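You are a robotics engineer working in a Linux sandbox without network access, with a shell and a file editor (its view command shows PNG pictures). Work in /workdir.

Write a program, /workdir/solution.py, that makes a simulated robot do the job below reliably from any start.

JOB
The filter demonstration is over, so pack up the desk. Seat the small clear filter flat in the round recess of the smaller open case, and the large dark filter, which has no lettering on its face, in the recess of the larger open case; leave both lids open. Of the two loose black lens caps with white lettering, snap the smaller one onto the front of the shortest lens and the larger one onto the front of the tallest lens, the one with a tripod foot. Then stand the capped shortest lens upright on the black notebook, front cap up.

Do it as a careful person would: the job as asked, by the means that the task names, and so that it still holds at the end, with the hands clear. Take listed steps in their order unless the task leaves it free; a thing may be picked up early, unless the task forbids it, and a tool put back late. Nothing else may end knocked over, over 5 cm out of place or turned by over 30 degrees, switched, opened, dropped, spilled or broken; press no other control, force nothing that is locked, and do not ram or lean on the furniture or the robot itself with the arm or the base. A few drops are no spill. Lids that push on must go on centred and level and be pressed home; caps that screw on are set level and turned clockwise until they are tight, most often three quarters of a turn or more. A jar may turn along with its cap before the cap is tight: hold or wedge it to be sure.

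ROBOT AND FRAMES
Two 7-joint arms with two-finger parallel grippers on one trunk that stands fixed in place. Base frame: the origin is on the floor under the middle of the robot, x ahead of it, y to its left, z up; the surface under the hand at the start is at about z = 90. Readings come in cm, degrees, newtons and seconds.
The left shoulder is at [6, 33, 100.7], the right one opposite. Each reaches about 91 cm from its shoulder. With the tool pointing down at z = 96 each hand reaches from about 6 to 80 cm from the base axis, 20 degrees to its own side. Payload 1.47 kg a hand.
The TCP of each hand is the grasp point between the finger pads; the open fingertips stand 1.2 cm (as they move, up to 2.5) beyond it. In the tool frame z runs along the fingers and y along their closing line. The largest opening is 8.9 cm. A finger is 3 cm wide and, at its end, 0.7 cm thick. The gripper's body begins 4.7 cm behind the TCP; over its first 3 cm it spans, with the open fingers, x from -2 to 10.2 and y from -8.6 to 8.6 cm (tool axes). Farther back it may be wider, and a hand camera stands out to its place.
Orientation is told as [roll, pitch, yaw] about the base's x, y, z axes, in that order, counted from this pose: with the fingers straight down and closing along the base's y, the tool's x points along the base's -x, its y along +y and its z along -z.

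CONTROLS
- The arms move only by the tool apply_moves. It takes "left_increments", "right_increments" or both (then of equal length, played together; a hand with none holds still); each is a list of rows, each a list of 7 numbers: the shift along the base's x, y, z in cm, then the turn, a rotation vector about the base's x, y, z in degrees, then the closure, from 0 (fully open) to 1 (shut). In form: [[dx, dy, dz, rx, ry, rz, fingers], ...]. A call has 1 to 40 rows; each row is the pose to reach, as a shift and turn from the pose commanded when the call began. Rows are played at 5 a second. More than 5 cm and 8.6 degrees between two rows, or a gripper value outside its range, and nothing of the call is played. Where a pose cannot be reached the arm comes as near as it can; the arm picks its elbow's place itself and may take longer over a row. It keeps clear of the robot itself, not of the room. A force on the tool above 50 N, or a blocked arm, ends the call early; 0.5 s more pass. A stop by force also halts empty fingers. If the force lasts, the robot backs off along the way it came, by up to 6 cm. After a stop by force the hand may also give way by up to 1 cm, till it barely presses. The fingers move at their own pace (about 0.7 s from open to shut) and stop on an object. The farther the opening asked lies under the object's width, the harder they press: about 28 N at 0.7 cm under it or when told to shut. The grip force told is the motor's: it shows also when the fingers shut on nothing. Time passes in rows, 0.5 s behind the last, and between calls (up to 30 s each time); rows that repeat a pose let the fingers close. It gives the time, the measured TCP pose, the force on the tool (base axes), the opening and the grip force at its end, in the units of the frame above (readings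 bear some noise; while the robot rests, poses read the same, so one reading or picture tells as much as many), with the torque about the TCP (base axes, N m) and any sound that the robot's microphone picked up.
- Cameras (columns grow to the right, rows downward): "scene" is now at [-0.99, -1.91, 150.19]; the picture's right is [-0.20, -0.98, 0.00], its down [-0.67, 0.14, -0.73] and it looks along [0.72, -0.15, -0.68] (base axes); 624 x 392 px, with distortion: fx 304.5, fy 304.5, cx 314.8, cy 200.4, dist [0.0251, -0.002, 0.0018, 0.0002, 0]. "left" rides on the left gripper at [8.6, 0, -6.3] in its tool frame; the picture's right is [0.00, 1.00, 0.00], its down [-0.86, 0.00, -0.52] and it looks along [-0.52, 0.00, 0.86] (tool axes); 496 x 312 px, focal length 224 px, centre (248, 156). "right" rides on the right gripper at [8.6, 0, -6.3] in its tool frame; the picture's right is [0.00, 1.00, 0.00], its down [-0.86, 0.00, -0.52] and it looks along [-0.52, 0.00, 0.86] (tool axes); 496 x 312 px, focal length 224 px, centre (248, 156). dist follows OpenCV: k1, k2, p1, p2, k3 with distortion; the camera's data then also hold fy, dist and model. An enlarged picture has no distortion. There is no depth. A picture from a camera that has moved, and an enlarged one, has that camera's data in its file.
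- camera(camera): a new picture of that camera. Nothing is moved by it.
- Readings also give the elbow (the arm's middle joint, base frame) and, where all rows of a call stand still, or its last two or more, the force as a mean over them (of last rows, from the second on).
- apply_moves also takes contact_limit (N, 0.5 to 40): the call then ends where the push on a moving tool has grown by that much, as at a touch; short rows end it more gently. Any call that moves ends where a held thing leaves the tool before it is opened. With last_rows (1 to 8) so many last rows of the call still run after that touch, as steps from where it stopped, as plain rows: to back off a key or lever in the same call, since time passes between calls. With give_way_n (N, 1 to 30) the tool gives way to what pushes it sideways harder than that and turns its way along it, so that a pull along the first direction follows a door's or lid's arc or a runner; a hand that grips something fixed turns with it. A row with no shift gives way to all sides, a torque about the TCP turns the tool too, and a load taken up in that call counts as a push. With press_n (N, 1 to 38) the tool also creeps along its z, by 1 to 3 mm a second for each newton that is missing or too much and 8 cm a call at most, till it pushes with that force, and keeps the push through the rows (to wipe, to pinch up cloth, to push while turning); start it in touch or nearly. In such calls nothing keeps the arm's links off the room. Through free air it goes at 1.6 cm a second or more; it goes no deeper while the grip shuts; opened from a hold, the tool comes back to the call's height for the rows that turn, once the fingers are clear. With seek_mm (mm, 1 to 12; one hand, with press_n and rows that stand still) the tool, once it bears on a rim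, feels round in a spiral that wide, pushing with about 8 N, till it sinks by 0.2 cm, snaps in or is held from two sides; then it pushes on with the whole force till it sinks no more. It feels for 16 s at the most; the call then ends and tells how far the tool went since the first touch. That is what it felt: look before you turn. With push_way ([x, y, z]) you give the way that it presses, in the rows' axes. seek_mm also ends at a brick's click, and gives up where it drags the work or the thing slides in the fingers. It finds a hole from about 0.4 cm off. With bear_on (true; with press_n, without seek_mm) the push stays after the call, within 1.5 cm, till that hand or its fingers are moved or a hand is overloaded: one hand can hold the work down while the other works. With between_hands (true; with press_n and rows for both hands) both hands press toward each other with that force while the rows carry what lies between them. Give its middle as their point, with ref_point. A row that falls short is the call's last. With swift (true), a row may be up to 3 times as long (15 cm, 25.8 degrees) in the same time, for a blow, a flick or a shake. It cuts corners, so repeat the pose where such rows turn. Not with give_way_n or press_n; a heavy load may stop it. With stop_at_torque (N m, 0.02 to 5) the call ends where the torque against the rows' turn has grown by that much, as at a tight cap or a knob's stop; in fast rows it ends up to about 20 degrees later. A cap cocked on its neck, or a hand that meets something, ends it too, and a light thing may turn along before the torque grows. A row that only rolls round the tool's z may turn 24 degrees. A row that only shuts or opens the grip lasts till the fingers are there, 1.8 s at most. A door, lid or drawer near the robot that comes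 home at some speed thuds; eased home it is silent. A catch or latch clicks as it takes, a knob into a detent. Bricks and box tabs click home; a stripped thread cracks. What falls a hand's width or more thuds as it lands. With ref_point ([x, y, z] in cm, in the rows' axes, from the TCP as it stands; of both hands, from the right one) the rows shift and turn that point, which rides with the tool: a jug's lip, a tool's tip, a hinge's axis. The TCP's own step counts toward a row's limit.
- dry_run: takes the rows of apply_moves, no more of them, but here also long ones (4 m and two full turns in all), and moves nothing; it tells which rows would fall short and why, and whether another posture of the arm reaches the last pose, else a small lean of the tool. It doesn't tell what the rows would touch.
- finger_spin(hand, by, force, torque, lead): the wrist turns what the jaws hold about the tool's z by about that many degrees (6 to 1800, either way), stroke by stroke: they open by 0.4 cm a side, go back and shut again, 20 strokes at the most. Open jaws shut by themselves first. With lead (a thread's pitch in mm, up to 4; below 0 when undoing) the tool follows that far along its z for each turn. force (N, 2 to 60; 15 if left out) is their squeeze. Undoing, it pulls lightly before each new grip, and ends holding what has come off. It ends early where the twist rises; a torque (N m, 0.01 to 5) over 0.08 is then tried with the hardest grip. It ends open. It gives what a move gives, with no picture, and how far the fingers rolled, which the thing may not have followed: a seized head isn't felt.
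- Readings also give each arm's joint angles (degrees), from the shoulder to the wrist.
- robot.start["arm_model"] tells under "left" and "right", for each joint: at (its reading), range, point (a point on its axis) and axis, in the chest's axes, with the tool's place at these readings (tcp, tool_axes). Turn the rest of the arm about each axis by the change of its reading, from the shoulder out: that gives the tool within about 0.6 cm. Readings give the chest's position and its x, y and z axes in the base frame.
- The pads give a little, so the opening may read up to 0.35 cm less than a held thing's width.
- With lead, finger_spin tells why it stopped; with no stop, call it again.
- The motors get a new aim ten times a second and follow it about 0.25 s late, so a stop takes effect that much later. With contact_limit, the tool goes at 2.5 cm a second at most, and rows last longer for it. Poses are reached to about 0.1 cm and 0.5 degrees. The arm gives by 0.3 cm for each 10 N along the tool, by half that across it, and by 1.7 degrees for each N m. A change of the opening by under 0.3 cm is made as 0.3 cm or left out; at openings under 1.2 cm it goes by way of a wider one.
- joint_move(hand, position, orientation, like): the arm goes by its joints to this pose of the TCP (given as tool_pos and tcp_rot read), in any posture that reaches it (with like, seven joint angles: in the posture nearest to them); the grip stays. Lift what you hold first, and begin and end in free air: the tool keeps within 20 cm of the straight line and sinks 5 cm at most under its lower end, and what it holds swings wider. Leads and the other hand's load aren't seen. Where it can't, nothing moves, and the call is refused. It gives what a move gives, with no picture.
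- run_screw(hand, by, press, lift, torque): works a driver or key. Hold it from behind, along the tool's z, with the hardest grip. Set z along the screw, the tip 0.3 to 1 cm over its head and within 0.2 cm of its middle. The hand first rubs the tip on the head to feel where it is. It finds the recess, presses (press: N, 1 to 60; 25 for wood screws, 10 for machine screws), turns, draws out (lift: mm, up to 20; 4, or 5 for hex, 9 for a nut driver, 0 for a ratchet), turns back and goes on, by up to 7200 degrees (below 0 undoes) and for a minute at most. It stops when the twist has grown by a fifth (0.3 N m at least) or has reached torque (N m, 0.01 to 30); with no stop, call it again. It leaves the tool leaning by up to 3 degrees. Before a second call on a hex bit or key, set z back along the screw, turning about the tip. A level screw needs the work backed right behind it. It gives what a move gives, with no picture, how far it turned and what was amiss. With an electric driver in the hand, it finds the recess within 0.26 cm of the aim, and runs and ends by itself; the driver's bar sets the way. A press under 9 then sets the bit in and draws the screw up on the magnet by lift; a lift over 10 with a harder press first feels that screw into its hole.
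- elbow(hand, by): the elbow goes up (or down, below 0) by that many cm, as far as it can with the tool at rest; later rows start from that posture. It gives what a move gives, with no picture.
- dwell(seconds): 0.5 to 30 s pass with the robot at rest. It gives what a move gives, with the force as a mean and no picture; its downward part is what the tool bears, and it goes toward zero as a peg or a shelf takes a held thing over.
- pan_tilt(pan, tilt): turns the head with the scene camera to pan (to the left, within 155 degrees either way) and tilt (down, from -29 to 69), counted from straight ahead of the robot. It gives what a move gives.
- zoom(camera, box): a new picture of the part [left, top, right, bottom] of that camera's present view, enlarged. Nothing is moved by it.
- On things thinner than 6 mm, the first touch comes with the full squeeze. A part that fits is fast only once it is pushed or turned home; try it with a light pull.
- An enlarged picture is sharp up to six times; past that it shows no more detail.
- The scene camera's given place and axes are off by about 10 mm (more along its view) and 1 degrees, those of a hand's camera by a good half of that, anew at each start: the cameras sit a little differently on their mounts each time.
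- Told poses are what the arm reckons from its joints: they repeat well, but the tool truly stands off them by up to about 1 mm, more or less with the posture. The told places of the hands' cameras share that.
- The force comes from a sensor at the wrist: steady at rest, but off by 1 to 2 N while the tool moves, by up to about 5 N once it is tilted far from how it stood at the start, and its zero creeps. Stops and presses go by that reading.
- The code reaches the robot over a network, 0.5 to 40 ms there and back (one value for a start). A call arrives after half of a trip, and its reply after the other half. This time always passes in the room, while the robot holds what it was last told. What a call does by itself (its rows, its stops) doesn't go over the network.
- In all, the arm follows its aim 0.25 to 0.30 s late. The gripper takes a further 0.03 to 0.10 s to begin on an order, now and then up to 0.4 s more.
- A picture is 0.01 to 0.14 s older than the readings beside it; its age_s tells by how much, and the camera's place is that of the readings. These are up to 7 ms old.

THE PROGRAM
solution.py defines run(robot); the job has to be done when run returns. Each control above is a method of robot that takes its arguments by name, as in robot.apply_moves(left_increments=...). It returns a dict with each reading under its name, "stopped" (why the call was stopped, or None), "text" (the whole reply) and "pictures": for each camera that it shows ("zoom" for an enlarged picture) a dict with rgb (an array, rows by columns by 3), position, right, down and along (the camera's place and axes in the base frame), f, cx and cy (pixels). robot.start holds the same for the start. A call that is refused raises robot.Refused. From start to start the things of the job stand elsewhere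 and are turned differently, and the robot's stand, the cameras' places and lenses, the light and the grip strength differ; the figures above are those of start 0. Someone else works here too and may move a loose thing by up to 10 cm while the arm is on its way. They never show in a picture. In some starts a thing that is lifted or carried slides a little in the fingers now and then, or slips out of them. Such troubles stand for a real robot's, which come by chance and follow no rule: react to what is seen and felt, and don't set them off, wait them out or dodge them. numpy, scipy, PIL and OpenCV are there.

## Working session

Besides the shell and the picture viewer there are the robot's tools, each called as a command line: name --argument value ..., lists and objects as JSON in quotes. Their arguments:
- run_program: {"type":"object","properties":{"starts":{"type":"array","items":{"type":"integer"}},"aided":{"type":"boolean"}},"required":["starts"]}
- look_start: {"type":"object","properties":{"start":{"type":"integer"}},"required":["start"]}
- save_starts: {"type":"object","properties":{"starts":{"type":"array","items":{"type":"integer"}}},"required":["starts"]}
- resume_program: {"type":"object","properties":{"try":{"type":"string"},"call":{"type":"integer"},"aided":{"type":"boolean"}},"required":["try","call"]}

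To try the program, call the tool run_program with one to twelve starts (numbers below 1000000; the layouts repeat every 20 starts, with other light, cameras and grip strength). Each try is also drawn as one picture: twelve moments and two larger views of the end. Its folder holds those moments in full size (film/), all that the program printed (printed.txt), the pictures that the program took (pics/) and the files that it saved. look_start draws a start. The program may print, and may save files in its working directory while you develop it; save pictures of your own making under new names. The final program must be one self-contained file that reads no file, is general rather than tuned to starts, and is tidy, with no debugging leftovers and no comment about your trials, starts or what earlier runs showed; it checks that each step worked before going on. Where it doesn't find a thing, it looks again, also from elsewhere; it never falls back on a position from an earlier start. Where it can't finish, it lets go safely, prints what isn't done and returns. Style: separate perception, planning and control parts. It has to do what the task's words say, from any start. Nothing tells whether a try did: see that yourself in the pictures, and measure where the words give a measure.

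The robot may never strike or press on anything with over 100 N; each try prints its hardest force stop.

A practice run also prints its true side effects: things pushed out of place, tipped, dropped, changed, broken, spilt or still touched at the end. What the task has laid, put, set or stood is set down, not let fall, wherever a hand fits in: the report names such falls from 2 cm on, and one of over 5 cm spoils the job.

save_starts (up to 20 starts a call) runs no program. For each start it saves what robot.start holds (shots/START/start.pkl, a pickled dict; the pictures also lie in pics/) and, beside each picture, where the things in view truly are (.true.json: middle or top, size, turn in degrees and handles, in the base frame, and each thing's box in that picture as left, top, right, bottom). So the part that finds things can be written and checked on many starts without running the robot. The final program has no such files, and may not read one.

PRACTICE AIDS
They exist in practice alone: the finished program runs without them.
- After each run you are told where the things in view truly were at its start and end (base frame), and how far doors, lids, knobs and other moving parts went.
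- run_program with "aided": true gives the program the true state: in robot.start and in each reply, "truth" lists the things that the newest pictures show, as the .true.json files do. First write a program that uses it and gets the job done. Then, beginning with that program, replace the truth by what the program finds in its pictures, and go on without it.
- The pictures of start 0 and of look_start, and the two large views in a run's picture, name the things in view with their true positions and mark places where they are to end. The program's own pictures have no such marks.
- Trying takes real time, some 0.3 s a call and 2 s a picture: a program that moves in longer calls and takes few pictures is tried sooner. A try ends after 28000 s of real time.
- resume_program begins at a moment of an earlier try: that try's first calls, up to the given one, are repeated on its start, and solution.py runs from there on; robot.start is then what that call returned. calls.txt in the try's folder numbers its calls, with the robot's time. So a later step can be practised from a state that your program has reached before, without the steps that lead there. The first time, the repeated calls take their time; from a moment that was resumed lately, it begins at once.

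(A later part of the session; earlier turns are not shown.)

```bash
cd /workdir; for r in 1034 1035 1039 223; do grep -E "touches|probe" runs/049_start$r/trace.txt | grep -v cap | cut -c1-300; done; echo; sed -n '/^4[0-9][0-9]s/,/^1100s/p' runs/049_start1032/trace.txt | grep -vE "settled|seen|foot| go |yaw [a-z]" | cut -c1-250 | head -90
```

```text
332s #41 touches clear filter [[-0.01, -0.02, 0.02], [-0.09, 0.12, 0.03], [-0.11, -0.09, 0.09], [0.12, -0.11, 0.04], [0.11, 0.08, 0.03]] -> [0.04 0.02 0.03]
353s #41 probe clear filter 0.36 0.73 0.09
443s #49 touches dark filter [[0.01, 0.04, -0.05], [-0.13, -0.06, -0.01], [0.07, -0.11, -0.04], [0.09, 0.11, 0.02], [-0.06, 0.05, -0.0]] -> [ 0.04 -0.03 -0.05]
463s #49 probe dark filter 0.30 0.68 0.04
479s #58 touches clear filter [[-0.05, -0.01, 0.0], [0.01, 0.06, 0.0], [-0.13, -0.05, 0.1], [0.05, -0.04, 0.06], [0.1, -0.02, 0.01]] -> [0.02 0.01 0.01]
504s #58 probe clear filter 0.36 0.70 0.05
667s #76 touches dark filter [[0.03, 0.1, 0.27], [-0.16, 0.01, -0.06], [-0.05, -0.13, 0.02], [0.12, 0.0, 0.27], [0.02, 0.1, 0.07]] -> [-0.16  0.01 -0.06]
686s #76 probe dark filter 0.34 0.77 0.09
458s #59 touches clear filter [[-0.03, 0.02, -0.04], [-0.1, 0.02, 0.19], [-0.01, -0.11, 0.15], [0.08, -0.02, 0.07], [-0.03, 0.14, 0.18]] -> [-0.03  0.02 -0.04]
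479s #59 probe clear filter 0.29 0.59 0.01
820s #97 touches dark filter [[0.06, -0.01, -0.0], [-0.12, -0.02, 0.02], [0.02, -0.13, 0.03], [0.13, 0.04, 0.08], [-0.04, 0.14, 0.23]] -> [-0.01 -0.06  0.01]
842s #97 probe dark filter 0.35 0.78 0.08
452s #57 touches clear filter [[-0.02, 0.01, -0.02], [-0.14, 0.11, 0.02], [-0.02, -0.15, 0.08], [0.05, -0.05, 0.02], [0.03, 0.03, 0.0]] -> [ 0.01  0.02 -0.01]
469s #57 probe clear filter 0.38 0.69 0.02
552s #65 touches dark filter [[-0.01, 0.0, 0.01], [-0.1, -0.05, 0.02], [0.03, -0.12, 0.07], [0.13, 0.06, 0.12], [-0.07, 0.14, 0.08]] -> [-0.05 -0.02  0.01]
568s #65 probe dark filter 0.35 0.76 0.07

421s #51 touches clear filter [[0.03, 0.06, 0.02], [-0.05, 0.06, 0.03], [-0.11, -0.11, 0.07], [0.1, -0.03, 0.09], [0.08, 0.07, 0.06]] -> [-0.01  0.06  0.02]
440s #51 touch down 0.39 0.38 0.03
446s #51 touch down 0.68 0.68 0.05
447s #51 probe clear filter 0.38 0.68 0.01
467s #53 recognise large case [63.94 -7.96 90.23] 1.00 1.00
473s #54 recognise large case [63.95 -7.97 90.26] 1.00 1.00
473s #54 measured large case [64.0 -8.0 t0 z90.0 y90.0] (-0.05,0.03,90.27 t0.3 s1.00 v1.00) (-0.05,0.03,90.26 t0.0 s1.00 v1.00)
484s #56 recognise dark filter [60.53  3.93 89.91] 1.00 1.00
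492s #57 recognise dark filter [60.6   3.8  89.91] 1.00 1.00
492s #57 measured dark filter [60.6 3.8 t0 z90.0 y-71.0] (-0.03,0.06,89.92 t0.2 s0.89 v1.00) (-0.03,0.05,89.93 t0.0 s0.91 v1.00)
492s #57 plan dark filter right (merit 3.29 yaw 214 lean 0)
500s #58 confirmed dark filter [60.6 3.8 t0 z90.0 y-71.0] (-0.01,0.07,89.92 t0.0 s0.97 v1.00)
509s #58 desk touch 0.10
512s #58 gripped dark filter right 6.95 0.1
513s #58 TROUBLE the fingers missed the dark filter
526s #60 recognise large case [63.95 -7.95 90.23] 0.99 1.00
531s #61 recognise large case [63.95 -7.94 90.26] 1.00 1.00
531s #61 measured large case [64.0 -8.0 t0 z90.0 y90.0] (-0.05,0.05,90.25 t0.2 s1.00 v1.00) (-0.05,0.05,90.25 t0.0 s1.00 v1.00)
543s #63 recognise large case [63.94 -7.96 90.26] 0.99 1.00
548s #64 recognise large case [63.95 -7.94 90.27] 1.00 1.00
548s #64 measured large case [64.0 -8.0 t0 z90.0 y90.0] (-0.06,0.05,90.26 t0.2 s1.00 v1.00) (-0.06,0.05,90.26 t0.0 s1.00 v1.00)
560s #66 recognise dark filter [70.39  4.22 89.88] 1.00 1.00
566s #67 recognise dark filter [70.41  4.13 89.94] 0.99 1.00
566s #67 measured dark filter [70.4 4.1 t0 z90.0 y-72.0] (0.01,0.05,89.93 t0.6 s0.99 v1.00) (-0.00,0.05,89.93 t0.0 s0.99 v1.00)
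566s #67 plan dark filter left (merit 3.71 yaw 166 lean 8)
585s #68 confirmed dark filter [70.4 4.1 t0 z90.0 y-72.0] (0.07,0.06,89.92 t0.0 s0.97 v1.00)
594s #68 desk touch None
594s #68 TROUBLE the fingers did not get down beside the dark filter
597s #68 TROUBLE the left arm did not arrive: out of reach
618s #70 recognise large case [63.95 -7.95 90.24] 1.00 1.00
624s #71 recognise large case [63.93 -7.95 90.25] 1.00 1.00
624s #71 measured large case [64.0 -8.0 t0 z90.0 y90.0] (-0.06,0.05,90.25 t0.1 s1.00 v1.00) (-0.06,0.05,90.25 t0.0 s1.00 v1.00)
636s #73 recognise large case [63.94 -7.96 90.24] 1.00 1.00
641s #74 recognise large case [63.95 -7.95 90.26] 1.00 1.00
641s #74 measured large case [64.0 -8.0 t0 z90.0 y90.0] (-0.05,0.04,90.25 t0.1 s1.00 v1.00) (-0.05,0.04,90.25 t0.0 s1.00 v1.00)
653s #76 recognise dark filter [70.39  4.2  89.93] 1.00 1.00
659s #77 recognise dark filter [70.41  4.16 89.92] 1.00 1.00
659s #77 measured dark filter [70.4 4.1 t0 z90.0 y-72.0] (-0.00,0.08,89.91 t0.2 s0.99 v1.00) (-0.01,0.08,89.92 t0.0 s0.99 v1.00)
659s #77 plan dark filter left (merit 3.71 yaw 166 lean 8)
676s #78 confirmed dark filter [70.4 4.1 t0 z90.0 y-72.0] (0.09,0.04,89.91 t0.0 s0.94 v1.00)
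685s #78 desk touch None
685s #78 TROUBLE the fingers did not get down beside the dark filter
707s #80 recognise large case [63.94 -7.95 90.25] 0.99 1.00
712s #81 recognise large case [63.95 -7.95 90.25] 0.99 1.00
712s #81 measured large case [64.0 -8.0 t0 z90.0 y90.0] (-0.05,0.05,90.25 t0.0 s1.00 v1.00) (-0.05,0.05,90.26 t0.0 s1.00 v1.00)
724s #83 recognise large case [63.95 -7.95 90.26] 1.00 1.00
729s #84 recognise large case [63.95 -7.96 90.28] 1.00 1.00
729s #84 measured large case [64.0 -8.0 t0 z90.0 y90.0] (-0.05,0.04,90.28 t0.2 s1.00 v1.00) (-0.05,0.04,90.27 t0.0 s1.00 v1.00)
742s #86 recognise dark filter [70.38  4.21 89.92] 1.00 1.00
747s #87 recognise dark filter [70.4   4.17 89.92] 0.99 1.00
747s #87 measured dark filter [70.4 4.1 t0 z90.0 y-72.0] (-0.02,0.09,89.92 t0.2 s0.99 v1.00) (-0.02,0.09,89.93 t0.0 s0.99 v1.00)
747s #87 plan dark filter left (merit 3.71 yaw 166 lean 8)
766s #88 confirmed dark filter [70.4 4.1 t0 z90.0 y-72.0] (0.11,0.06,89.92 t0.0 s0.94 v1.00)
777s #88 desk touch None
777s #88 TROUBLE the fingers did not get down beside the dark filter
798s #90 recognise large case [63.94 -7.93 90.27] 0.99 1.00
804s #91 recognise large case [63.94 -7.96 90.25] 1.00 1.00
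804s #91 measured large case [64.0 -8.0 t0 z90.0 y90.0] (-0.06,0.06,90.28 t0.2 s1.00 v1.00) (-0.06,0.06,90.27 t0.0 s1.00 v1.00)
815s #93 recognise large case [63.94 -7.95 90.26] 0.99 1.00
821s #94 recognise large case [63.94 -7.96 90.26] 1.00 1.00
821s #94 measured large case [64.0 -8.0 t0 z90.0 y90.0] (-0.06,0.04,90.27 t0.1 s1.00 v1.00) (-0.06,0.04,90.27 t0.0 s1.00 v1.00)
833s #96 recognise dark filter [70.38  4.19 89.92] 1.00 1.00
839s #97 recognise dark filter [70.4   4.13 89.91] 0.99 1.00
839s #97 measured dark filter [70.4 4.1 t0 z90.0 y-72.0] (-0.01,0.06,89.91 t0.3 s0.99 v1.00) (-0.02,0.06,89.93 t0.0 s1.00 v1.00)
839s #97 plan dark filter left (merit 3.71 yaw 166 lean 8)
858s #98 confirmed dark filter [70.4 4.1 t0 z90.0 y-72.0] (0.09,0.06,89.92 t0.0 s0.97 v1.00)
867s #98 desk touch None
867s #98 TROUBLE the fingers did not get down beside the dark filter
889s #100 recognise large case [63.92 -7.95 90.25] 1.00 1.00
894s #101 recognise large case [63.95 -7.94 90.25] 1.00 1.00
894s #101 measured large case [64.0 -8.0 t0 z90.0 y90.0] (-0.06,0.06,90.26 t0.0 s1.00 v1.00) (-0.06,0.06,90.26 t0.0 s1.00 v1.00)
906s #103 recognise large case [63.95 -7.95 90.24] 1.00 1.00
911s #104 recognise large case [63.94 -7.96 90.27] 1.00 1.00
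911s #104 measured large case [64.0 -8.0 t0 z90.0 y90.0] (-0.05,0.04,90.26 t0.2 s1.00 v1.00) (-0.05,0.04,90.26 t0.0 s1.00 v1.00)
923s #106 recognise dark filter [70.36  4.19 89.91] 1.00 1.00
929s #107 recognise dark filter [70.39  4.16 89.93] 1.00 1.00
929s #107 measured dark filter [70.4 4.1 t0 z90.0 y-72.0] (-0.03,0.07,89.91 t0.2 s1.00 v1.00) (-0.03,0.07,89.92 t0.0 s0.99 v1.00)
929s #107 plan dark filter left (merit 3.71 yaw 166 lean 8)
947s #108 confirmed dark filter [70.4 4.1 t0 z90.0 y-72.0] (0.08,0.04,89.91 t0.0 s0.97 v1.00)
956s #108 desk touch 0.01
959s #108 gripped dark filter left 7.57 16.4
961s #108    true-grip [ 0.01  0.06 -0.05] tilt 0
963s #108 TROUBLE the left arm did not arrive: stopped in row 9 (left hand): the held thing left the tool; the commanded pose is now the measured one
963s #108 fell dark filter [60.9 -6.0 t0 z90.7 y-77.0] [61.1 -7.2 89.9] [62.  -7.4 96. ]
985s #110 darkened 0.52 [60.61 -6.01 90.62]
985s #110 on top dark filter [60.9 -6.0 t0 z90.7 y-77.0] large case [60.71859672 -6.01907887 90.2626789 ]
996s #110 gripped dark filter right 7.92 23.5
998s #110    true-grip [ 0.09  0.07 -0.29] tilt 0
1011s #110 put down dark filter [48.8 -5.9 t0 z90.0 y-81.0] [48.8 -6.  89.9] -0.26
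1024s #112 recognise dark filter [48.73 -5.88 89.88] 1.00 1.00
```

```bash
cd /workdir; cat src/c_plan.py
```

```text
# ======================================================================================
# Planning
# ======================================================================================

@dataclass(frozen=True)
class Obstacle:
    """An upright prism over a rectangle with rounded corners (a cylinder where half is zero)."""
    at: np.ndarray
    top: float
    radius: float = 0.0
    half: tuple = (0.0, 0.0)
    yaw: float = 0.0
    margin: float = 0.0

    def plan_distance(self, points):
        local = (points[..., :2] - self.at[:2]) @ about(UP, self.yaw)[:2, :2]
        beyond = np.abs(local) - self.half
        return np.linalg.norm(np.maximum(beyond, 0), axis=-1) + np.minimum(beyond.max(-1), 0) - self.radius

    def distance(self, points):
        side, above = self.plan_distance(points), points[..., 2] - self.top
        outside = np.hypot(np.maximum(side, 0), np.maximum(above, 0))
        return outside + np.minimum(np.maximum(side, above), 0) - self.margin


def obstacles_of(thing):
    """Prisms around a thing, grown by the doubt about its place.  A tripod foot not yet seen may be on any side."""
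    (a, b), base = thing.half, thing.at[2] - thing.rest_height

    def prism(x, y, top, radius=0.0, half=(0.0, 0.0)):
        middle = thing.offset(x, y)
        slope = norm(thing.up[:2]) * (radius + max(half)) - (middle - thing.at) @ thing.up
        return Obstacle(middle, base + top + slope, radius + thing.doubt, half, thing.yaw)

    if thing.kind == "case":
        return [prism(0, 0, 0.7, half=(a, b)), prism(1.5 * a, 0, 1.15, half=(a / 2 + 0.15, b)),
                prism(2.5 * a, 0, 1.5, half=(a / 2, b))]
    if thing.kind == "book":
        return [prism(0, 0, thing.shape.height, half=(a, b))]
    prisms = [prism(0, 0, thing.shape.height + CAP_HEIGHT * (thing.kind == "lens"), thing.shape.radius)]
    if thing.shape is TALL_LENS and thing.foot_votes.max() < FOOT_KNOWN:
        prisms += [prism(0, 0, 14.1, 8.0)]
    elif thing.shape is TALL_LENS:
        prisms += [prism(5.6, 0, 8.2, 0.2, (2.1, 1.1)), prism(7.4, 0, 14.1, 0.2, (0.3, 1.8)), prism(0, 4.6, 8.0, 0.9)]
    return prisms


def footprint(thing):
    """Points that cover what a thing takes up on the desk."""
    if thing.kind not in ("case", "book"):
        return thing.at + thing.shape.radius * heading_ring(24)
    a, b = thing.half
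    return thing.box(np.linspace(-a, 3 * a if thing.kind == "case" else a, 21), np.linspace(-b, b, 9), [0])


def clearance(balls, obstacles):
    """The least gap between balls (rows of x, y, z, radius) and obstacles."""
    return min((float((o.distance(balls[:, :3]) - balls[:, 3]).min()) for o in obstacles), default=99.0)


def finger_balls(gap):
    """The fingers and their links as balls in the tool frame."""
    tip, balls = tip_reach(gap), []
    for side in (-1, 1):
        pad = gap / 2
        for x in (-1.2, -0.4, 0.4, 1.2):
            balls.append((x, side * (pad + 0.35), tip - 0.35, 0.4))
        for x in (-0.85, 0.0, 0.85):
            balls += [(x, side * (pad + 0.7), tip - back, 0.75) for back in (1.6, 2.6, 3.6)]
        for x in (-0.5, 0.5):
            balls += [(x, side * (pad + 1.2), tip - 4.5, 1.0), (x, side * (pad + 2.4), tip - 6.1, 1.1)]
        balls += [(0.0, side * min(7.7, pad + 3.8), tip - 7.6, 1.1), (0.0, side * 6.0, -7.7, 1.1)]
    return np.array(balls)


def fingertips(pose, gap):
    """The corners of the fingertips."""
    return pose.at + np.array(list(product((-1.5, 1.5), (-gap / 2, gap / 2), [tip_reach(gap)]))) @ pose.axes.T


PALM_BALLS = np.array(
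    [(x, y, -5.4, 0.9) for x in (-1.2, 0.5, 2.2) for y in (-4.3, -2.2, 0, 2.2, 4.3)]
    + [(x, y, z, 1.3) for z, xs in ((-7.5, (-1.3, 2.1)), (-10, (-1.8, 2.3)), (-12.5, (-2.2, 2.5)))
       for x in xs for y in (-3.9, -2, 0, 2, 3.9)]
    + [(-4.5, y, z, 1.3) for y in (-2, 0, 2) for z in (-9.1, -11)]
    + [(9.3, 0, -7.8, 2.2), (7.0, 0, -10.3, 0.9), (5.0, 0, -11.5, 0.9), (0, 4.6, -16.3, 1.2)]
    + [(0, 0, z, 3.9) for z in (-13, -15.5, -18, -21, -24.5)])


def hand_balls(pose, gap, extra=()):
    local = np.vstack([finger_balls(gap), PALM_BALLS, np.reshape(extra, (-1, 4))])
    return np.column_stack([pose.at + local[:, :3] @ pose.axes.T, local[:, 3]])


@dataclass(frozen=True)
class Grip:
    """Where a thing sits in the hand: the middle of its underside and its up, both in the tool frame."""
    at: np.ndarray
    up: np.ndarray
    tips: float
    lean: float

    @classmethod
    def planned(cls, gap, tips, lean=0.0):
        """The fingers lean about their closing line, and their lowest corner is so high above the underside."""
        up = np.array([np.sin(np.radians(lean)), 0, -np.cos(np.radians(lean))])
        contact = np.array([-np.clip(lean / 10, -0.9, 0.9), 0, tip_reach(gap)])
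        corner = np.array([-1.5 * np.sign(lean), 0, tip_reach(gap)])
        return cls(contact + ((corner - contact) @ up - tips) * up, up, tips, lean)

    def taken(self, pose, at, up):
        """The grip on a thing at a given place; the fingers centre it between them."""
        return replace(self, at=(at - pose.at) @ pose.axes * [1, 0, 1], up=up @ pose.axes)

    def thing_at(self, pose):
        return pose.at + pose.axes @ self.at, pose.axes @ self.up

    def tool_pose(self, at, up, yaw):
        """The tool pose with a given yaw that brings the thing to a place."""
        pose = Pose(at, yaw, up)
        for _ in range(6):
            pose = replace(pose, up=unit(pose.up + up - pose.axes @ self.up))
        return pose.shifted(-pose.axes @ self.at)

    def balls(self, shape):
        """The held thing as balls in the tool frame."""
        across = np.cross([0, 1, 0], self.up)
        disc = heading_ring(20) @ [across, np.cross(self.up, across), self.up]
        return np.array([(*(self.at + z * self.up + (shape.radius - 0.3) * spoke), 0.4)
                         for z in np.arange(0.4, shape.height, 1.5) for spoke in disc])


class Kinematics:
    """One arm's joints, and the posture that it takes by itself along a row of tool poses."""
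    LEAST_ELBOW = 33.0
    JOINT_MARGIN = 4.0

    def __init__(self, model, chest, chest_axes):
        self.chest, self.chest_axes = np.array(chest, float), np.array(chest_axes, float).T
        self.zero = np.array(model["at"], float)
        self.points = np.array(model["point"], float)
        self.axes = np.array([unit(a) for a in model["axis"]])
        self.tcp, self.tool_axes = np.array(model["tcp"], float), np.array(model["tool_axes"], float).T
        self.limits = np.array(model["range"], float) + [self.JOINT_MARGIN, -self.JOINT_MARGIN]
        self.limits[3, 0] = self.LEAST_ELBOW
        self.shoulder = self.chest + self.chest_axes @ self.points[0]
        self.sense = float(np.sign(self.axes[0, 2]))

    def forward(self, joints):
        turn, shift = self.chest_axes, self.chest
        points, axes = np.empty((7, 3)), np.empty((7, 3))
        for i in range(7):
            points[i], axes[i] = turn @ self.points[i] + shift, turn @ self.axes[i]
            turn = turn @ about(self.axes[i], joints[i] - self.zero[i])
            shift = points[i] - turn @ self.points[i]
        return points, axes, turn @ self.tcp + shift, turn @ self.tool_axes

    def solve(self, joints, pose, rounds=12):
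        """The joint angles for a pose that are reached with the least change, or None.

        A joint that is already beyond its limit may stay there, but go no farther."""
        joints, goal = np.array(joints, float), pose.axes
        low, high = np.minimum(self.limits[:, 0], joints), np.maximum(self.limits[:, 1], joints)
        for _ in range(rounds):
            points, axes, tcp, tool = self.forward(joints)
            error = np.r_[(pose.at - tcp) / 30, np.cross(tool.T, goal.T).sum(0) / 2]
            if np.abs(error).max() < 1e-3:
                return joints if (joints >= low).all() and (joints <= high).all() else None
            jacobian = np.vstack([np.cross(axes, tcp - points).T / 30, axes.T])
            change = jacobian.T @ np.linalg.solve(jacobian @ jacobian.T + 1e-4 * np.eye(6), error)
            joints += np.degrees(change) * min(1.0, 0.3 / np.abs(change).max())
            if joints[3] < low[3] - 15:
                break
        return None

    def plain_yaw(self, at):
        """The yaw at which the last joint stands in the middle of its range."""
        return bearing(at - self.shoulder) + 180.0

    def elbow_up(self, pose):
        """The posture for a pose with the arm in an upright plane, or None."""
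        azimuth, spin = bearing(pose.at - self.shoulder), pose.yaw - self.plain_yaw(pose.at)
        guess = np.clip([self.sense * azimuth, 0, 0, 100, 0, 80, -self.sense * spin], *self.limits.T)
        return self.solve(guess, pose, rounds=40) if abs(spin) < 180 else None

    def pose_of(self, at, axes, joints):
        up = -axes[:, 2]
        yaw = bearing(leaning(up).T @ -axes[:, 0])
        about_yaw = self.plain_yaw(at) - self.sense * joints[6]
        return Pose(np.array(at, float), about_yaw + wrapped(yaw - about_yaw), up)

    def link_balls(self, joints):
        """Wrist, forearm and upper arm as balls in the base frame."""
        points, axes, _, tool = self.forward(joints)
        elbow, wrist, flange = points[3], points[5], points[6]
        root = wrist + axes[4] * ((elbow - wrist) @ axes[4])
        neck = flange - 7.0 * tool[:, 2]
        balls = [(*(neck + s * (wrist - neck)), 4.2) for s in (0.33, 0.66)]
        for s in np.linspace(0, 1, 12):
            across = axes[5] if s < 0.5 else axes[3]
            balls += [(*(wrist + s * (root - wrist) + y * across), 4.3 + s) for y in (-3.5, 0, 3.5)]
        balls += [(*(self.shoulder + s * (elbow - self.shoulder)), 8.0) for s in (0.3, 0.65, 1.0)]
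        return np.array(balls)

    def room_along(self, joints, poses, gap, obstacles, load=(), enough=-99.0):
        """The least clearance along poses and the last posture; (-99, None) where they are out of reach."""
        room = 99.0
        column = [Obstacle(self.shoulder, self.shoulder[2] + 6, 8.0)]
        for pose in poses:
            joints = self.solve(joints, pose)
            if joints is None:
                return -99.0, None
            hand = hand_balls(pose, gap, load)
            room = min(room, clearance(np.vstack([hand, self.link_balls(joints)]), obstacles),
                       clearance(hand, column))
            if room < enough:
                return room, None
        return room, joints


HOVER = 3.4
TOUCH_GAP = 2.5
RELEASE = 0.5
MOST_SLIDE = 4.2
GOOD_ACCESS = 3.4
TIP_HEIGHT = {"clear filter": 0.38, "dark filter": 0.38, "cap": 0.4, "lens": 4.45}
PLAY = {"case": 0.1, "lens": 0.2}


def planned_grip(thing, lean=0.0):
    tips = 0.0 if thing.face_down else TIP_HEIGHT[thing.kind] - (lean / 58) ** 2
    return Grip.planned(thing.width, max(tips, 0.08), lean)


def open_gap(thing):
    return min(FULL_GAP, thing.width + 1.4)


def seat_of(host):
    """Where the underside of a thing belongs on its host, and which way is up there."""
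    height = {"case": 0.0, "lens": host.shape.height - CAP_SKIRT, "book": host.shape.height}[host.kind]
    return host.at + height * host.up, host.up


def landing_places(desk, thing):
    """The dark things on which a fallen thing may have come to lie, the nearest first."""
    kinds = {"cap": ("lens", "case"), "lens": ("book",)}.get(thing.kind, ("case",))
    bases = [(obstacles_of(base)[0].plan_distance(thing.fell_from), base) for base in desk.standing(thing)
             if base.kind in kinds and thing.fell_from[2] > base.top[2] - 1]
    return [base for apart, base in sorted(bases, key=lambda pair: pair[0]) if apart < 8]


@dataclass(frozen=True)
class Station:
    """A tool pose at which the fingers work, and how good it is."""
    merit: float
    grip: Grip
    pose: Pose


class Planner:
    """Chooses from where one hand looks, how it takes hold and which way it travels."""
    LEAST_ROOM = 0.7
    TRAVEL_ROOM = 2.0
    DETOUR_ROUNDS = 250

    def __init__(self, kinematics, desk, view_from):
        self.kinematics, self.desk, self.view_from = kinematics, desk, view_from
        self.random = np.random.default_rng(0)

    @property
    def floor(self):
        """The desk with the flat things on it."""
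        return Obstacle(np.zeros(3), self.desk.height + 1.5, 500.0)

    def tall(self, *without):
        return [o for t in self.desk.present(*without) if t.kind == "lens" for o in obstacles_of(t)]

    def low(self, *without):
        return [o for t in self.desk.present(*without) if t.kind != "lens" and not t.host for o in obstacles_of(t)]

    def distance(self, at):
        return norm(flat(at - self.kinematics.shoulder))

    def station(self, grip, at, up, gap, without, yaw=None, turn_cost=0.003, extra=()):
        """The best way to bring a grip to a place (and on by the extra shifts), or None where there is no room.

        The fingers keep off the things that are not left out; they may come down on a lid if need be."""
        tall, low, plain = self.tall(*without), self.low(*without), self.kinematics.plain_yaw(at)
        lids = [o for thing in without if thing.kind == "case" for o in obstacles_of(thing)[1:]]
        yaw, stretch, options = plain if yaw is None else yaw, max(0.0, self.distance(at) - 55) / 30, []
        for spin in range(-160, 161, 10):
            pose = grip.tool_pose(at, up, plain + spin)
            poses = [pose] + [pose.shifted(shift) for shift in extra]
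            balls = np.vstack([hand_balls(p, gap) for p in poses])
            room, beside = clearance(balls, tall), clearance(balls, low)
            if room >= self.LEAST_ROOM and beside >= 0:
                off_lid = np.clip(clearance(balls, lids), -0.2, 0.05)
                merit = min(room, 3.0) - stretch + 2 * min(beside, 0.6) + 4 * off_lid
                options.append((merit - abs(spin) / 400 - turn_cost * abs(pose.yaw - yaw), poses))
        for merit, poses in sorted(options, key=lambda option: -option[0]):
            joints = self.kinematics.elbow_up(poses[0])
            poses = poses + [p.raised(height) for height in (HOVER / 2, HOVER) for p in (poses[-1], poses[0])]
            if joints is not None and self.kinematics.room_along(joints, poses, gap, tall)[0] >= self.LEAST_ROOM:
                return Station(merit, grip, poses[0])
        return None

    def pick_station(self, thing, lean, yaw=None, turn_cost=0.003):
        return self.station(planned_grip(thing, lean), thing.at, thing.up, open_gap(thing), [thing], yaw, turn_cost)

    def put_station(self, thing, grip, host, yaw=None):
        """A lens is held by a ring that turns, so it is best not turned on the way."""
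        at, up = seat_of(host)
        inward = unit(flat(self.kinematics.shoulder - at))
        stations = (self.station(grip, at + nearer * inward, up, thing.width + RELEASE, [thing, host], yaw,
                                 0.1 if thing.kind == "lens" else 0.003)
                    for nearer in ((0, 1.5, 3) if host.kind == "book" else (0,)))
        return next(filter(None, stations), None)

    def transfer(self, thing, host, lean):
        """The station for picking up a thing that lets it be put on its host, with the merit of both, or None."""
        pick = self.pick_station(thing, lean)
        put = pick and self.put_station(thing, pick.grip, host, pick.pose.yaw)
        if put and thing.kind == "lens":
            pick = self.pick_station(thing, lean, put.pose.yaw, 0.1)
        return put and replace(pick, merit=min(pick.merit, put.merit))

    def viewpoints(self, thing, yaw, gap, load=(), heights=(7, 11, 17, 25), margin=1.5):
        """Tool poses from which the camera has a thing in plain view; those near a yaw and a height come first."""
        plain, tall = self.kinematics.plain_yaw(thing.top), self.tall()
        outline = thing.top + (thing.shape.radius + margin) * heading_ring(16)
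        yaw = plain + np.clip(yaw - plain, -160, 160)
        options = [(abs(turn) / 25 + rank + abs(x + 2) / 6 + abs(y) / 5 + lean / 8, yaw + turn, height, x, y, lean)
                   for turn in range(-320, 321, 20) if abs(yaw + turn - plain) <= 160
                   for rank, height in enumerate(heights) for x in (-2, -7, 4) for y in (0, -6, 6)
                   for lean in ((0,) if len(load) else (0, 20))]
        for _, yaw, height, x, y, lean in sorted(options):
            up = self.leaning_out(thing.top, lean)
            pose = Pose(thing.top + height * up, yaw, up)
            pose = pose.shifted(pose.axes @ [x, y, 0])
            balls, view = hand_balls(pose, gap, load), self.view_from(pose)
            if clearance(balls, tall) < self.TRAVEL_ROOM or not view.shows(outline):
                continue
            rays = view.at + np.linspace(0.15, 0.97, 16)[:, None, None] * (outline - view.at)
            hidden = (np.linalg.norm(rays[..., None, :] - balls[:, :3], axis=-1) < balls[:, 3] + 0.1).any(-1)
            hidden |= np.any([o.distance(rays) < 0 for o in self.tall(thing)], axis=0)
            if hidden.any(0).mean() < 0.3 and self.kinematics.elbow_up(pose) is not None:
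                yield pose

    def leaning_out(self, at, lean):
        return unit(UP - np.tan(np.radians(lean)) * unit(flat(at - self.kinematics.shoulder)))

    def high_pose(self, at, height=34.0, lean=0.0, farthest=45.0):
        """A pose well above everything, in the direction of a place; leaning out, the camera looks straight down."""
        shoulder = self.kinematics.shoulder
        out = unit(flat(at - shoulder))
        at = flat(shoulder) + out * np.clip(self.distance(at) - 5, 27, farthest) + (self.desk.height + height) * UP
        return Pose(at, self.kinematics.plain_yaw(at), self.leaning_out(at, lean))

    def within_reach(self, pose):
        inward = unit(flat(self.kinematics.shoulder - pose.at))
        drawn_in = (pose.shifted(step * inward) for step in range(0, 30, 3))
        return next((p for p in drawn_in if self.kinematics.elbow_up(p) is not None), pose)

    def plain_routes(self, start, goal, loaded):
        """Up, across and down.  What is carried stays low, an empty hand goes high."""
        short = norm(flat(goal.at - start.at)) < 10
        level = max(start.at[2], goal.at[2], self.desk.height + (0 if loaded or short else 11.0))
        for z in [level] if loaded else [level, max(level, self.desk.height + 28)]:
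            yield [self.within_reach(start.at_height(z)), self.within_reach(goal.at_height(z)), goal]

    def detour(self, joints, start, goal, loaded, follow):
        """Grows a tree of short random moves till the goal can be reached from one of them; waypoints or None."""
        tree = [([start], joints)]
        low, high = np.minimum(start.at, goal.at) - [16, 16, 0], np.maximum(start.at, goal.at) + [16, 16, 0]
        for share in np.linspace(0, 1, self.DETOUR_ROUNDS):
            ceiling = high + max(0, self.desk.height + 32 - high[2]) * (share ** 3 if loaded else 1) * UP
            aim = start.towards(goal, self.random.uniform())
            aim = Pose(self.random.uniform(low, ceiling), aim.yaw + self.random.uniform(-50, 50), aim.up)
            apart = [norm(path[-1].at - aim.at) + abs(path[-1].yaw - aim.yaw) / 8 for path, _ in tree]
            path, posture = tree[np.argmin(apart)]
            path = path + [path[-1].towards(aim, min(1, 9 / min(apart)))]
            posture = follow(posture, path[-2:])
            if posture is None:
                continue
            tree.append((path, posture))
            for ending in ([goal], [goal.at_height(max(goal.at[2], path[-1].at[2])), goal]):
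                if follow(posture, path[-1:] + ending) is not None:
                    path = path + ending
                    for k in range(len(path) - 2, 0, -1):
                        if follow(joints, path[:k] + path[k + 1:]) is not None:
                            del path[k]
                    return path[1:]
        return None

    def route(self, joints, start, goal, gap, load=()):
        """Waypoints that keep clear of everything, or come no nearer to it than the two ends are; or None."""
        def follow(posture, path):
            poses = between(path[0], path[1:], 2.0, 8.0)
            if all(clearance(hand_balls(pose, gap, load), obstacles) >= 0 for pose in poses):
                return self.kinematics.room_along(posture, poses, gap, obstacles, load, 0.0)[1]
            return None

        postures = [posture for posture in (joints, self.kinematics.elbow_up(goal)) if posture is not None]
        ends = np.vstack([hand_balls(pose, gap, load) for pose in (start, goal)]
                         + [self.kinematics.link_balls(posture) for posture in postures])
        for room in (self.TRAVEL_ROOM, self.LEAST_ROOM):
            obstacles = [replace(o, margin=min(room, clearance(ends, [o]) - 0.2)) for o in self.tall() + [self.floor]]
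            plain = (way for way in self.plain_routes(start, goal, len(load) > 0)
                     if follow(joints, [start] + way) is not None)
            waypoints = next(plain, None) or self.detour(joints, start, goal, len(load) > 0, follow)
            if waypoints:
                return waypoints
        return None

    def bare_stations(self, grip, gap, near, radius, yaw=None, turn_cost=0.003, shun=()):
        """Stations at places in the last wide picture with nothing but desk around them, the nearest first."""
        known = self.tall() + self.low() + list(shun)
        around = np.vstack([share * radius * heading_ring(16) for share in (0.3, 0.7, 1)])
        for at in sorted(self.desk.search.places(2.0, near, 40.0), key=lambda place: norm(flat(place - near))):
            if 25 < self.distance(at) < 66 and min(o.plan_distance(at) for o in known) > radius \
                    and self.desk.cluttered(at + around).max() < 0.5:
                station = self.station(grip, at, UP, gap, [], yaw, turn_cost)
                if station and station.merit > 3:
                    yield station

    def level_way(self, grip, at, roll):
        """Poses in which the tool turns from upright to level, facing the other arm, and brings a grip to a place."""
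        out = np.array([0.0, np.sign(self.kinematics.shoulder[1]), 0.0])
        return [grip.tool_pose(at + back * out, unit(up), 180 - roll * out[1])
                for back, up in ((16, UP), (16, UP + out), (12, out), (0, out))]

    def slide_station(self, case, shift):
        """The fingertips stand in the recess; they lean where they must."""
        stations = (self.station(Grip.planned(TOUCH_GAP, 0.0, lean), case.at, UP, TOUCH_GAP, [case],
                                 extra=(shift / 2, shift)) for lean in (0, -15, 15, -30, 30))
        return max(filter(None, stations), key=lambda s: s.merit - abs(s.grip.lean) / 15, default=None)


def gaps(thing, others):
    """The gap between a thing's footprint and each other one's; below zero, how far it must go to get clear."""
    ways = heading_ring(180).T
    extent = (footprint(thing) @ ways).max(0)
    return np.array([((footprint(other) @ ways).min(0) - extent).max() for other in others])


def helpful_slides(desk, planners, case, disc):
    """Shifts that give a case more room, to lie flat or for the hand, as (gain, shift), the best first.

    It stays within a few cm of where it was and bumps into nothing."""
    others = desk.standing(case)
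    twin = [other for other in others if other.kind == "case"]
    apart = gaps(case, twin).min(initial=9.0)
    crowded = apart < 3 and not all(map(desk.lies_flat, twin + [case]))

    def worth(moved):
        stations = [planner.put_station(disc, planned_grip(disc), moved) for planner in planners]
        access = max((min(station.merit, GOOD_ACCESS) for station in stations if station), default=-2.0)
        return access + (gaps(moved, twin).min(initial=max(apart, 0) + 2) if crowded else 0.0)

    now, least, options = worth(case), np.minimum(gaps(case, others) - 0.1, 0.4), []
    if now > GOOD_ACCESS - 0.6 and not crowded:
        return []
    for length, way in product((1.5, 3.0, MOST_SLIDE), heading_ring(16)):
        shift = length * way
        path = [replace(case, at=case.at + share * shift) for share in (0.5, 1.0)]
        if norm(case.slid + shift) < MOST_SLIDE + 0.01 and all((gaps(step, others) >= least).all() for step in path) \
                and desk.cluttered(footprint(path[-1])).mean() < 0.1:
            options.append((worth(path[-1]) - now - 0.05 * length, shift))
    return sorted((option for option in options if option[0] > 0.4), key=lambda option: -option[0])
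```

```bash
cd /workdir; awk '{t=$1+0} t>=566 && t<=600' runs/049_start1032/trace.txt | grep -vE "seen|foot" | cut -c1-260; echo; awk '{t=$1+0} t>=929 && t<=964' runs/049_start1032/trace.txt | grep -vE "seen|foot" | cut -c1-260; echo; awk '{t=$1+0} t>=1080 && t<=1380' runs/049_start1032/trace.txt | grep -vE "seen|foot|recognise|settled|press " | cut -c1-230
```

```text
566s #67 recognise dark filter [70.41  4.13 89.94] 0.99 1.00
566s #67 measured dark filter [70.4 4.1 t0 z90.0 y-72.0] (0.01,0.05,89.93 t0.6 s0.99 v1.00) (-0.00,0.05,89.93 t0.0 s0.99 v1.00)
566s #67 yaw dark filter [70.4 4.1 t0 z90.0 y-72.0] 0.00
566s #67 plan dark filter left (merit 3.71 yaw 166 lean 8)
566s #67 go right [((59.9), (-3.6), (122.9), 270), ((45.5), (-11.5), (122.9), 270), ((45.5), (-11.5), (122.9), 270)]
580s #67 go left [((45.4), (11.3), (122.9), 146), ((49.6), (9.0), (122.9), 146), ((65.4), (0.3), (97.7), 146)]
585s #68 confirmed dark filter [70.4 4.1 t0 z90.0 y-72.0] (0.07,0.06,89.92 t0.0 s0.97 v1.00)
586s #68 go left [((65.4), (0.3), (97.7), 146), ((70.6), (4.1), (97.7), 166), ((70.6), (4.1), (95.5), 166)]
589s #68 settled 0 [-0.02 -0.03  0.02]
594s #68 desk touch None
594s #68 TROUBLE the fingers did not get down beside the dark filter
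597s #68 TROUBLE the left arm did not arrive: out of reach
599s #68 go left [((59.7), (-2.3), (103.2), 172), ((47.1), (14.6), (122.9), 166)]

929s #107 recognise dark filter [70.39  4.16 89.93] 1.00 1.00
929s #107 measured dark filter [70.4 4.1 t0 z90.0 y-72.0] (-0.03,0.07,89.91 t0.2 s1.00 v1.00) (-0.03,0.07,89.92 t0.0 s0.99 v1.00)
929s #107 yaw dark filter [70.4 4.1 t0 z90.0 y-72.0] 0.00
929s #107 plan dark filter left (merit 3.71 yaw 166 lean 8)
929s #107 go right [((59.8), (-3.6), (122.9), 270), ((45.5), (-11.5), (122.9), 270), ((45.5), (-11.5), (122.9), 270)]
944s #107 go left [((45.4), (11.3), (122.9), 146), ((49.6), (9.0), (122.9), 146), ((65.3), (0.3), (97.6), 146)]
947s #108 confirmed dark filter [70.4 4.1 t0 z90.0 y-72.0] (0.08,0.04,89.91 t0.0 s0.97 v1.00)
948s #108 go left [((65.3), (0.3), (97.6), 146), ((70.6), (4.1), (97.6), 166), ((70.6), (4.1), (95.5), 166)]
951s #108 settled 0 [ 0.01 -0.01  0.05]
956s #108 desk touch 0.01
957s #108 settled 0 [-0.01 -0.    0.03]
959s #108 gripped dark filter left 7.57 16.4
961s #108    true-grip [ 0.01  0.06 -0.05] tilt 0
961s #108 go left [((70.6), (4.1), (96.0), 166), ((62.0), (-7.4), (96.0), 165), ((62.0), (-7.4), (96.0), 165)]
963s #108 TROUBLE the left arm did not arrive: stopped in row 9 (left hand): the held thing left the tool; the commanded pose is now the measured one
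963s #108 fell dark filter [60.9 -6.0 t0 z90.7 y-77.0] [61.1 -7.2 89.9] [62.  -7.4 96. ]
963s #108 go left [((47.4), (3.1), (122.9), 165), ((42.5), (6.7), (122.9), 165), ((42.5), (6.7), (122.9), 165)]

1081s #122 measured dark filter [48.8 -5.9 t0 z90.0 y-81.0] (-0.05,-0.01,89.91 t1.1 s0.93 v1.00) (-0.03,-0.01,89.92 t0.0 s0.93 v1.00)
1081s #122 yaw dark filter [48.8 -5.9 t0 z90.0 y-81.0] 0.00
1081s #122 plan dark filter right (merit 4.10 yaw 212 lean 0)
1082s #122 go right [((48.8), (-7.9), (99.6), 272), ((47.1), (-7.0), (99.6), 212), ((47.1), (-7.0), (97.6), 212)]
1086s #123 confirmed dark filter [48.8 -5.9 t0 z90.0 y-81.0] (-0.02,-0.02,89.91 t0.0 s0.93 v1.00)
1087s #123 go right [((47.1), (-7.0), (97.6), 212), ((48.8), (-5.9), (97.6), 212), ((48.8), (-5.9), (95.3), 212)]
1094s #123 desk touch 0.09
1096s #123 gripped dark filter right 7.92 23.2
1098s #123    true-grip [-0.08  0.29  2.67] tilt 11
1098s #123 TROUBLE the dark filter has slipped
1098s #123 fell dark filter [48.9 -6.2 t11 z89.7 y-82.0] [48.8 -5.9 89.9] [48.8 -5.9 95.5]
1098s #123 go right [((48.8), (-5.9), (122.9), 212), ((44.0), (-8.9), (122.9), 212), ((44.0), (-8.9), (122.9), 212)]
1098s #123 TROUBLE the right arm did not arrive: stopped in row 1 (right hand): the held thing left the tool; the commanded pose is now the measured one
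1098s #123 go right [((48.8), (-5.9), (122.9), 212), ((44.0), (-8.9), (122.9), 212), ((44.0), (-8.9), (122.9), 212)]
1106s #124 go right [((50.1), (-24.3), (122.9), 253), ((54.5), (-23.4), (122.9), 253), ((57.4), (-22.8), (105.2), 253)]
1109s #125 go right [((57.4), (-22.8), (105.2), 253), ((56.6), (-19.5), (105.2), 133), ((56.6), (-19.5), (105.1), 133)]
1114s #126 measured short lens [58.0 -21.0 t0 z90.8 y-90.0] (-0.25,0.10,89.87 t2.8 s0.82 v1.00) (-0.03,0.06,89.91 t0.0 s0.82 v1.00)
1114s #126 yaw short lens [58.0 -21.0 t0 z90.8 y-90.0] 0.00
1114s #126 go right [((53.7), (-20.3), (122.9), 133), ((49.5), (-21.4), (122.9), 133), ((49.5), (-21.4), (122.9), 133)]
1122s #127 go right [((40.8), (-23.8), (122.9), 132), ((45.6), (-22.5), (122.9), 132), ((45.6), (-22.5), (99.7), 132)]
1125s #128 go right [((45.6), (-22.5), (99.7), 132), ((46.3), (-25.9), (99.7), 252), ((46.3), (-25.9), (99.6), 252)]
1130s #129 measured small cap [47.0 -24.0 t0 z90.0 y-90.0] (-0.04,0.02,89.95 t3.6 s1.00 v1.00) (-0.03,0.00,89.92 t0.0 s1.00 v1.00)
1130s #129 yaw small cap [47.0 -24.0 t0 z90.0 y-90.0] 0.00
1130s #129 plan small cap right (merit 3.77 yaw 152 lean 0)
1132s #129 go right [((46.3), (-25.9), (99.6), 252), ((45.2), (-23.1), (99.6), 152), ((45.2), (-23.1), (97.7), 152)]
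1136s #130 confirmed small cap [47.0 -24.0 t0 z90.0 y-90.0] (-0.07,0.02,89.92 t0.0 s1.00 v1.00)
1137s #130 go right [((45.2), (-23.1), (97.7), 152), ((46.9), (-24.0), (97.7), 152), ((46.9), (-24.0), (95.8), 152)]
1144s #130 desk touch 0.08
1149s #130 gripped small cap right 6.05 23.1
1151s #130    true-grip [ 0.09  0.08 -0.03] tilt 1
1151s #130 go right [((47.0), (-24.0), (101.7), 152), ((56.2), (-20.0), (101.7), 153), ((56.2), (-20.0), (101.7), 153)]
1153s #131 confirmed short lens [58.0 -21.0 t0 z90.8 y-90.0] (-0.01,0.00,89.91 t0.0 s0.76 v0.72)
1153s #131 go right [((56.2), (-20.0), (102.0), 153), ((58.0), (-21.0), (102.0), 153), ((58.0), (-21.0), (102.0), 153)]
1155s #131    true-grip [0.1  0.05 0.  ] tilt 1
1175s #131 touches small cap [[-0.03, -0.0, 0.19], [-0.22, 0.07, 0.35], [-0.07, -0.22, 0.28], [0.25, -0.03, 0.32], [0.13, 0.24, 0.34]] -> [-0.03 -0.    0.19]
1186s #131 touch down 0.24 0.24 0.03
1204s #131 pressed small cap [58.2 -21.0 t0 z96.1 y-90.0] 20 snap None 0.17 short lens [58.2 -21.0 t0 z90.8 y-90.0]
1206s #131 go right [((55.0), (-21.8), (122.9), 153), ((49.8), (-22.9), (122.9), 153), ((49.8), (-22.9), (122.9), 153)]
1219s #132 go left [((49.8), (22.8), (123.9), 167), ((52.8), (20.9), (123.9), 107), ((55.7), (20.1), (121.1), 107)]
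1223s #133 go left [((55.7), (20.1), (121.2), 107), ((56.1), (22.9), (121.2), 227), ((56.1), (22.9), (121.2), 227)]
1228s #134 measured tall lens [61.8 20.3 t0 z90.8 y-91.0] (0.03,-0.07,89.96 t0.3 s0.87 v1.00) (0.02,0.01,89.95 t0.0 s0.93 v1.00)
1228s #134 yaw tall lens [61.8 20.3 t0 z90.8 y-91.0] 267.00
1228s #134 go left [((56.1), (22.9), (122.9), 227), ((50.1), (24.1), (122.9), 227), ((50.1), (24.1), (122.9), 227)]
1236s #135 go left [((41.8), (20.3), (122.9), 223), ((46.5), (18.7), (122.9), 223), ((46.5), (18.7), (99.7), 223)]
1239s #136 go left [((46.5), (18.7), (117.9), 223), ((47.5), (22.0), (117.9), 103), ((47.5), (22.0), (99.6), 103)]
1246s #137 measured large cap [48.0 20.0 t0 z90.0 y-90.0] (-0.02,0.04,89.92 t1.5 s1.00 v1.00) (-0.00,0.05,89.92 t0.0 s1.00 v1.00)
1246s #137 yaw large cap [48.0 20.0 t0 z90.0 y-90.0] 0.00
1246s #137 plan large cap left (merit 4.05 yaw 133 lean 0)
1247s #137 go left [((47.5), (22.0), (99.6), 103), ((46.6), (21.5), (99.6), 133), ((46.6), (21.5), (97.6), 133)]
1250s #138 confirmed large cap [48.0 20.0 t0 z90.0 y-90.0] (-0.05,0.07,89.90 t0.0 s1.00 v1.00)
1251s #138 go left [((46.6), (21.5), (97.6), 133), ((48.0), (20.1), (97.6), 133), ((48.0), (20.1), (95.3), 133)]
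1258s #138 desk touch 0.01
1262s #138 gripped large cap left 7.92 27.6
1264s #138    true-grip [ 0.06 -0.01 -0.05] tilt 0
1264s #138 go left [((47.9), (20.1), (117.6), 133), ((59.9), (20.8), (117.6), 167), ((59.9), (20.8), (117.6), 167)]
1267s #139 confirmed tall lens [61.8 20.3 t0 z90.8 y-91.0] (0.07,0.06,89.95 t0.0 s0.86 v0.68)
1267s #139 go left []
1267s #139 TROUBLE the left hand finds no clear way
1267s #139 go left [((59.9), (20.8), (117.6), 167), ((47.9), (32.1), (117.6), 169), ((47.9), (32.1), (95.4), 169)]
1287s #139 put down large cap [48.0 32.0 t0 z90.0 y-52.0] [48.  32.  89.9] -0.02
1289s #139 go left [((48.0), (32.1), (122.9), 169), ((43.0), (32.2), (122.9), 169), ((43.0), (32.2), (122.9), 169)]
1294s #140 go left [((49.9), (23.1), (123.9), 167), ((52.6), (21.2), (123.9), 107), ((55.5), (20.5), (121.1), 107)]
1299s #141 go left [((55.5), (20.5), (121.2), 107), ((56.1), (22.9), (121.2), 227), ((56.1), (22.9), (121.2), 227)]
1304s #142 measured tall lens [61.8 20.3 t0 z90.8 y-91.0] (0.01,-0.05,89.93 t0.2 s0.91 v1.00) (0.02,0.01,89.94 t0.0 s0.91 v1.00)
1304s #142 yaw tall lens [61.8 20.3 t0 z90.8 y-91.0] 267.00
1304s #142 go left [((56.1), (22.9), (122.9), 227), ((50.1), (24.1), (122.9), 227), ((50.1), (24.1), (122.9), 227)]
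1311s #143 go left [((42.0), (30.8), (122.9), 239), ((47.0), (30.5), (122.9), 239), ((47.0), (30.5), (99.7), 239)]
1314s #144 go left [((47.0), (30.5), (99.7), 239), ((47.0), (33.8), (99.7), 119), ((47.0), (33.8), (99.7), 119)]
1319s #145 measured large cap [48.0 32.0 t0 z90.0 y-52.0] (-0.04,0.03,89.92 t1.2 s1.00 v1.00) (-0.02,0.06,89.92 t0.0 s0.99 v1.00)
1319s #145 yaw large cap [48.0 32.0 t0 z90.0 y-52.0] 0.00
1319s #145 plan large cap left (merit 4.30 yaw 179 lean 0)
1321s #145 go left [((47.0), (33.8), (99.7), 119), ((46.0), (32.1), (99.7), 179), ((46.0), (32.1), (97.7), 179)]
1324s #146 confirmed large cap [48.0 32.0 t0 z90.0 y-52.0] (-0.07,0.04,89.91 t0.0 s1.00 v1.00)
1325s #146 go left [((46.0), (32.1), (97.7), 179), ((47.9), (32.0), (97.7), 179), ((47.9), (32.0), (95.3), 179)]
1332s #146 desk touch 0.02
1334s #146 gripped large cap left 7.88 22.4
1336s #146    true-grip [ 0.05  0.02 -0.07] tilt 0
1336s #146 go left [((47.9), (32.0), (117.6), 179), ((59.8), (20.4), (117.6), 177), ((59.8), (20.4), (117.6), 177)]
1339s #147 confirmed tall lens [61.8 20.3 t0 z90.8 y-91.0] (0.05,0.08,89.94 t0.0 s0.85 v0.68)
1339s #147 go left [((59.8), (20.4), (117.6), 177), ((58.9), (21.1), (117.6), 177), ((61.8), (20.4), (117.3), 177)]
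1341s #147 TROUBLE the left arm did not arrive: stopped in row 6 (left hand): the held thing left the tool; the commanded pose is now the measured one
1341s #147 fell large cap [61.8 20.3 t0 z112.1 y-56.0] [61.8 20.4 89.9] [ 61.8  20.4 117.3]
1343s #147 go left [((55.9), (21.8), (121.6), 177), ((55.5), (20.5), (121.6), 107), ((55.5), (20.5), (121.6), 107)]
1346s #148 go left [((55.5), (20.5), (121.6), 107), ((56.1), (23.0), (121.6), 227), ((56.1), (23.0), (121.6), 227)]
1352s #149 lettered [0.26 0.17] [[62.0, 20.3, 111.9], [62.0, 20.2, 111.9]]
1352s #149 lettered [ 0.25 -0.09] [[62.0, 20.3, 111.9], [63.4, 17.5, 111.9]]
1352s #149 lettered [-0.04 -0.06] [[59.2, 17.4, 111.9], [57.6, 20.7, 111.9]]
1352s #149 on top large cap [61.8 20.3 t0 z112.1 y-56.0] tall lens [ 62.00051848  20.24995298 111.86061168]
1375s #155 TROUBLE the left hand finds no clear way
1378s #155 go left [((49.9), (22.9), (123.9), 167), ((52.6), (21.2), (123.9), 107), ((55.5), (20.5), (121.6), 107)]
```

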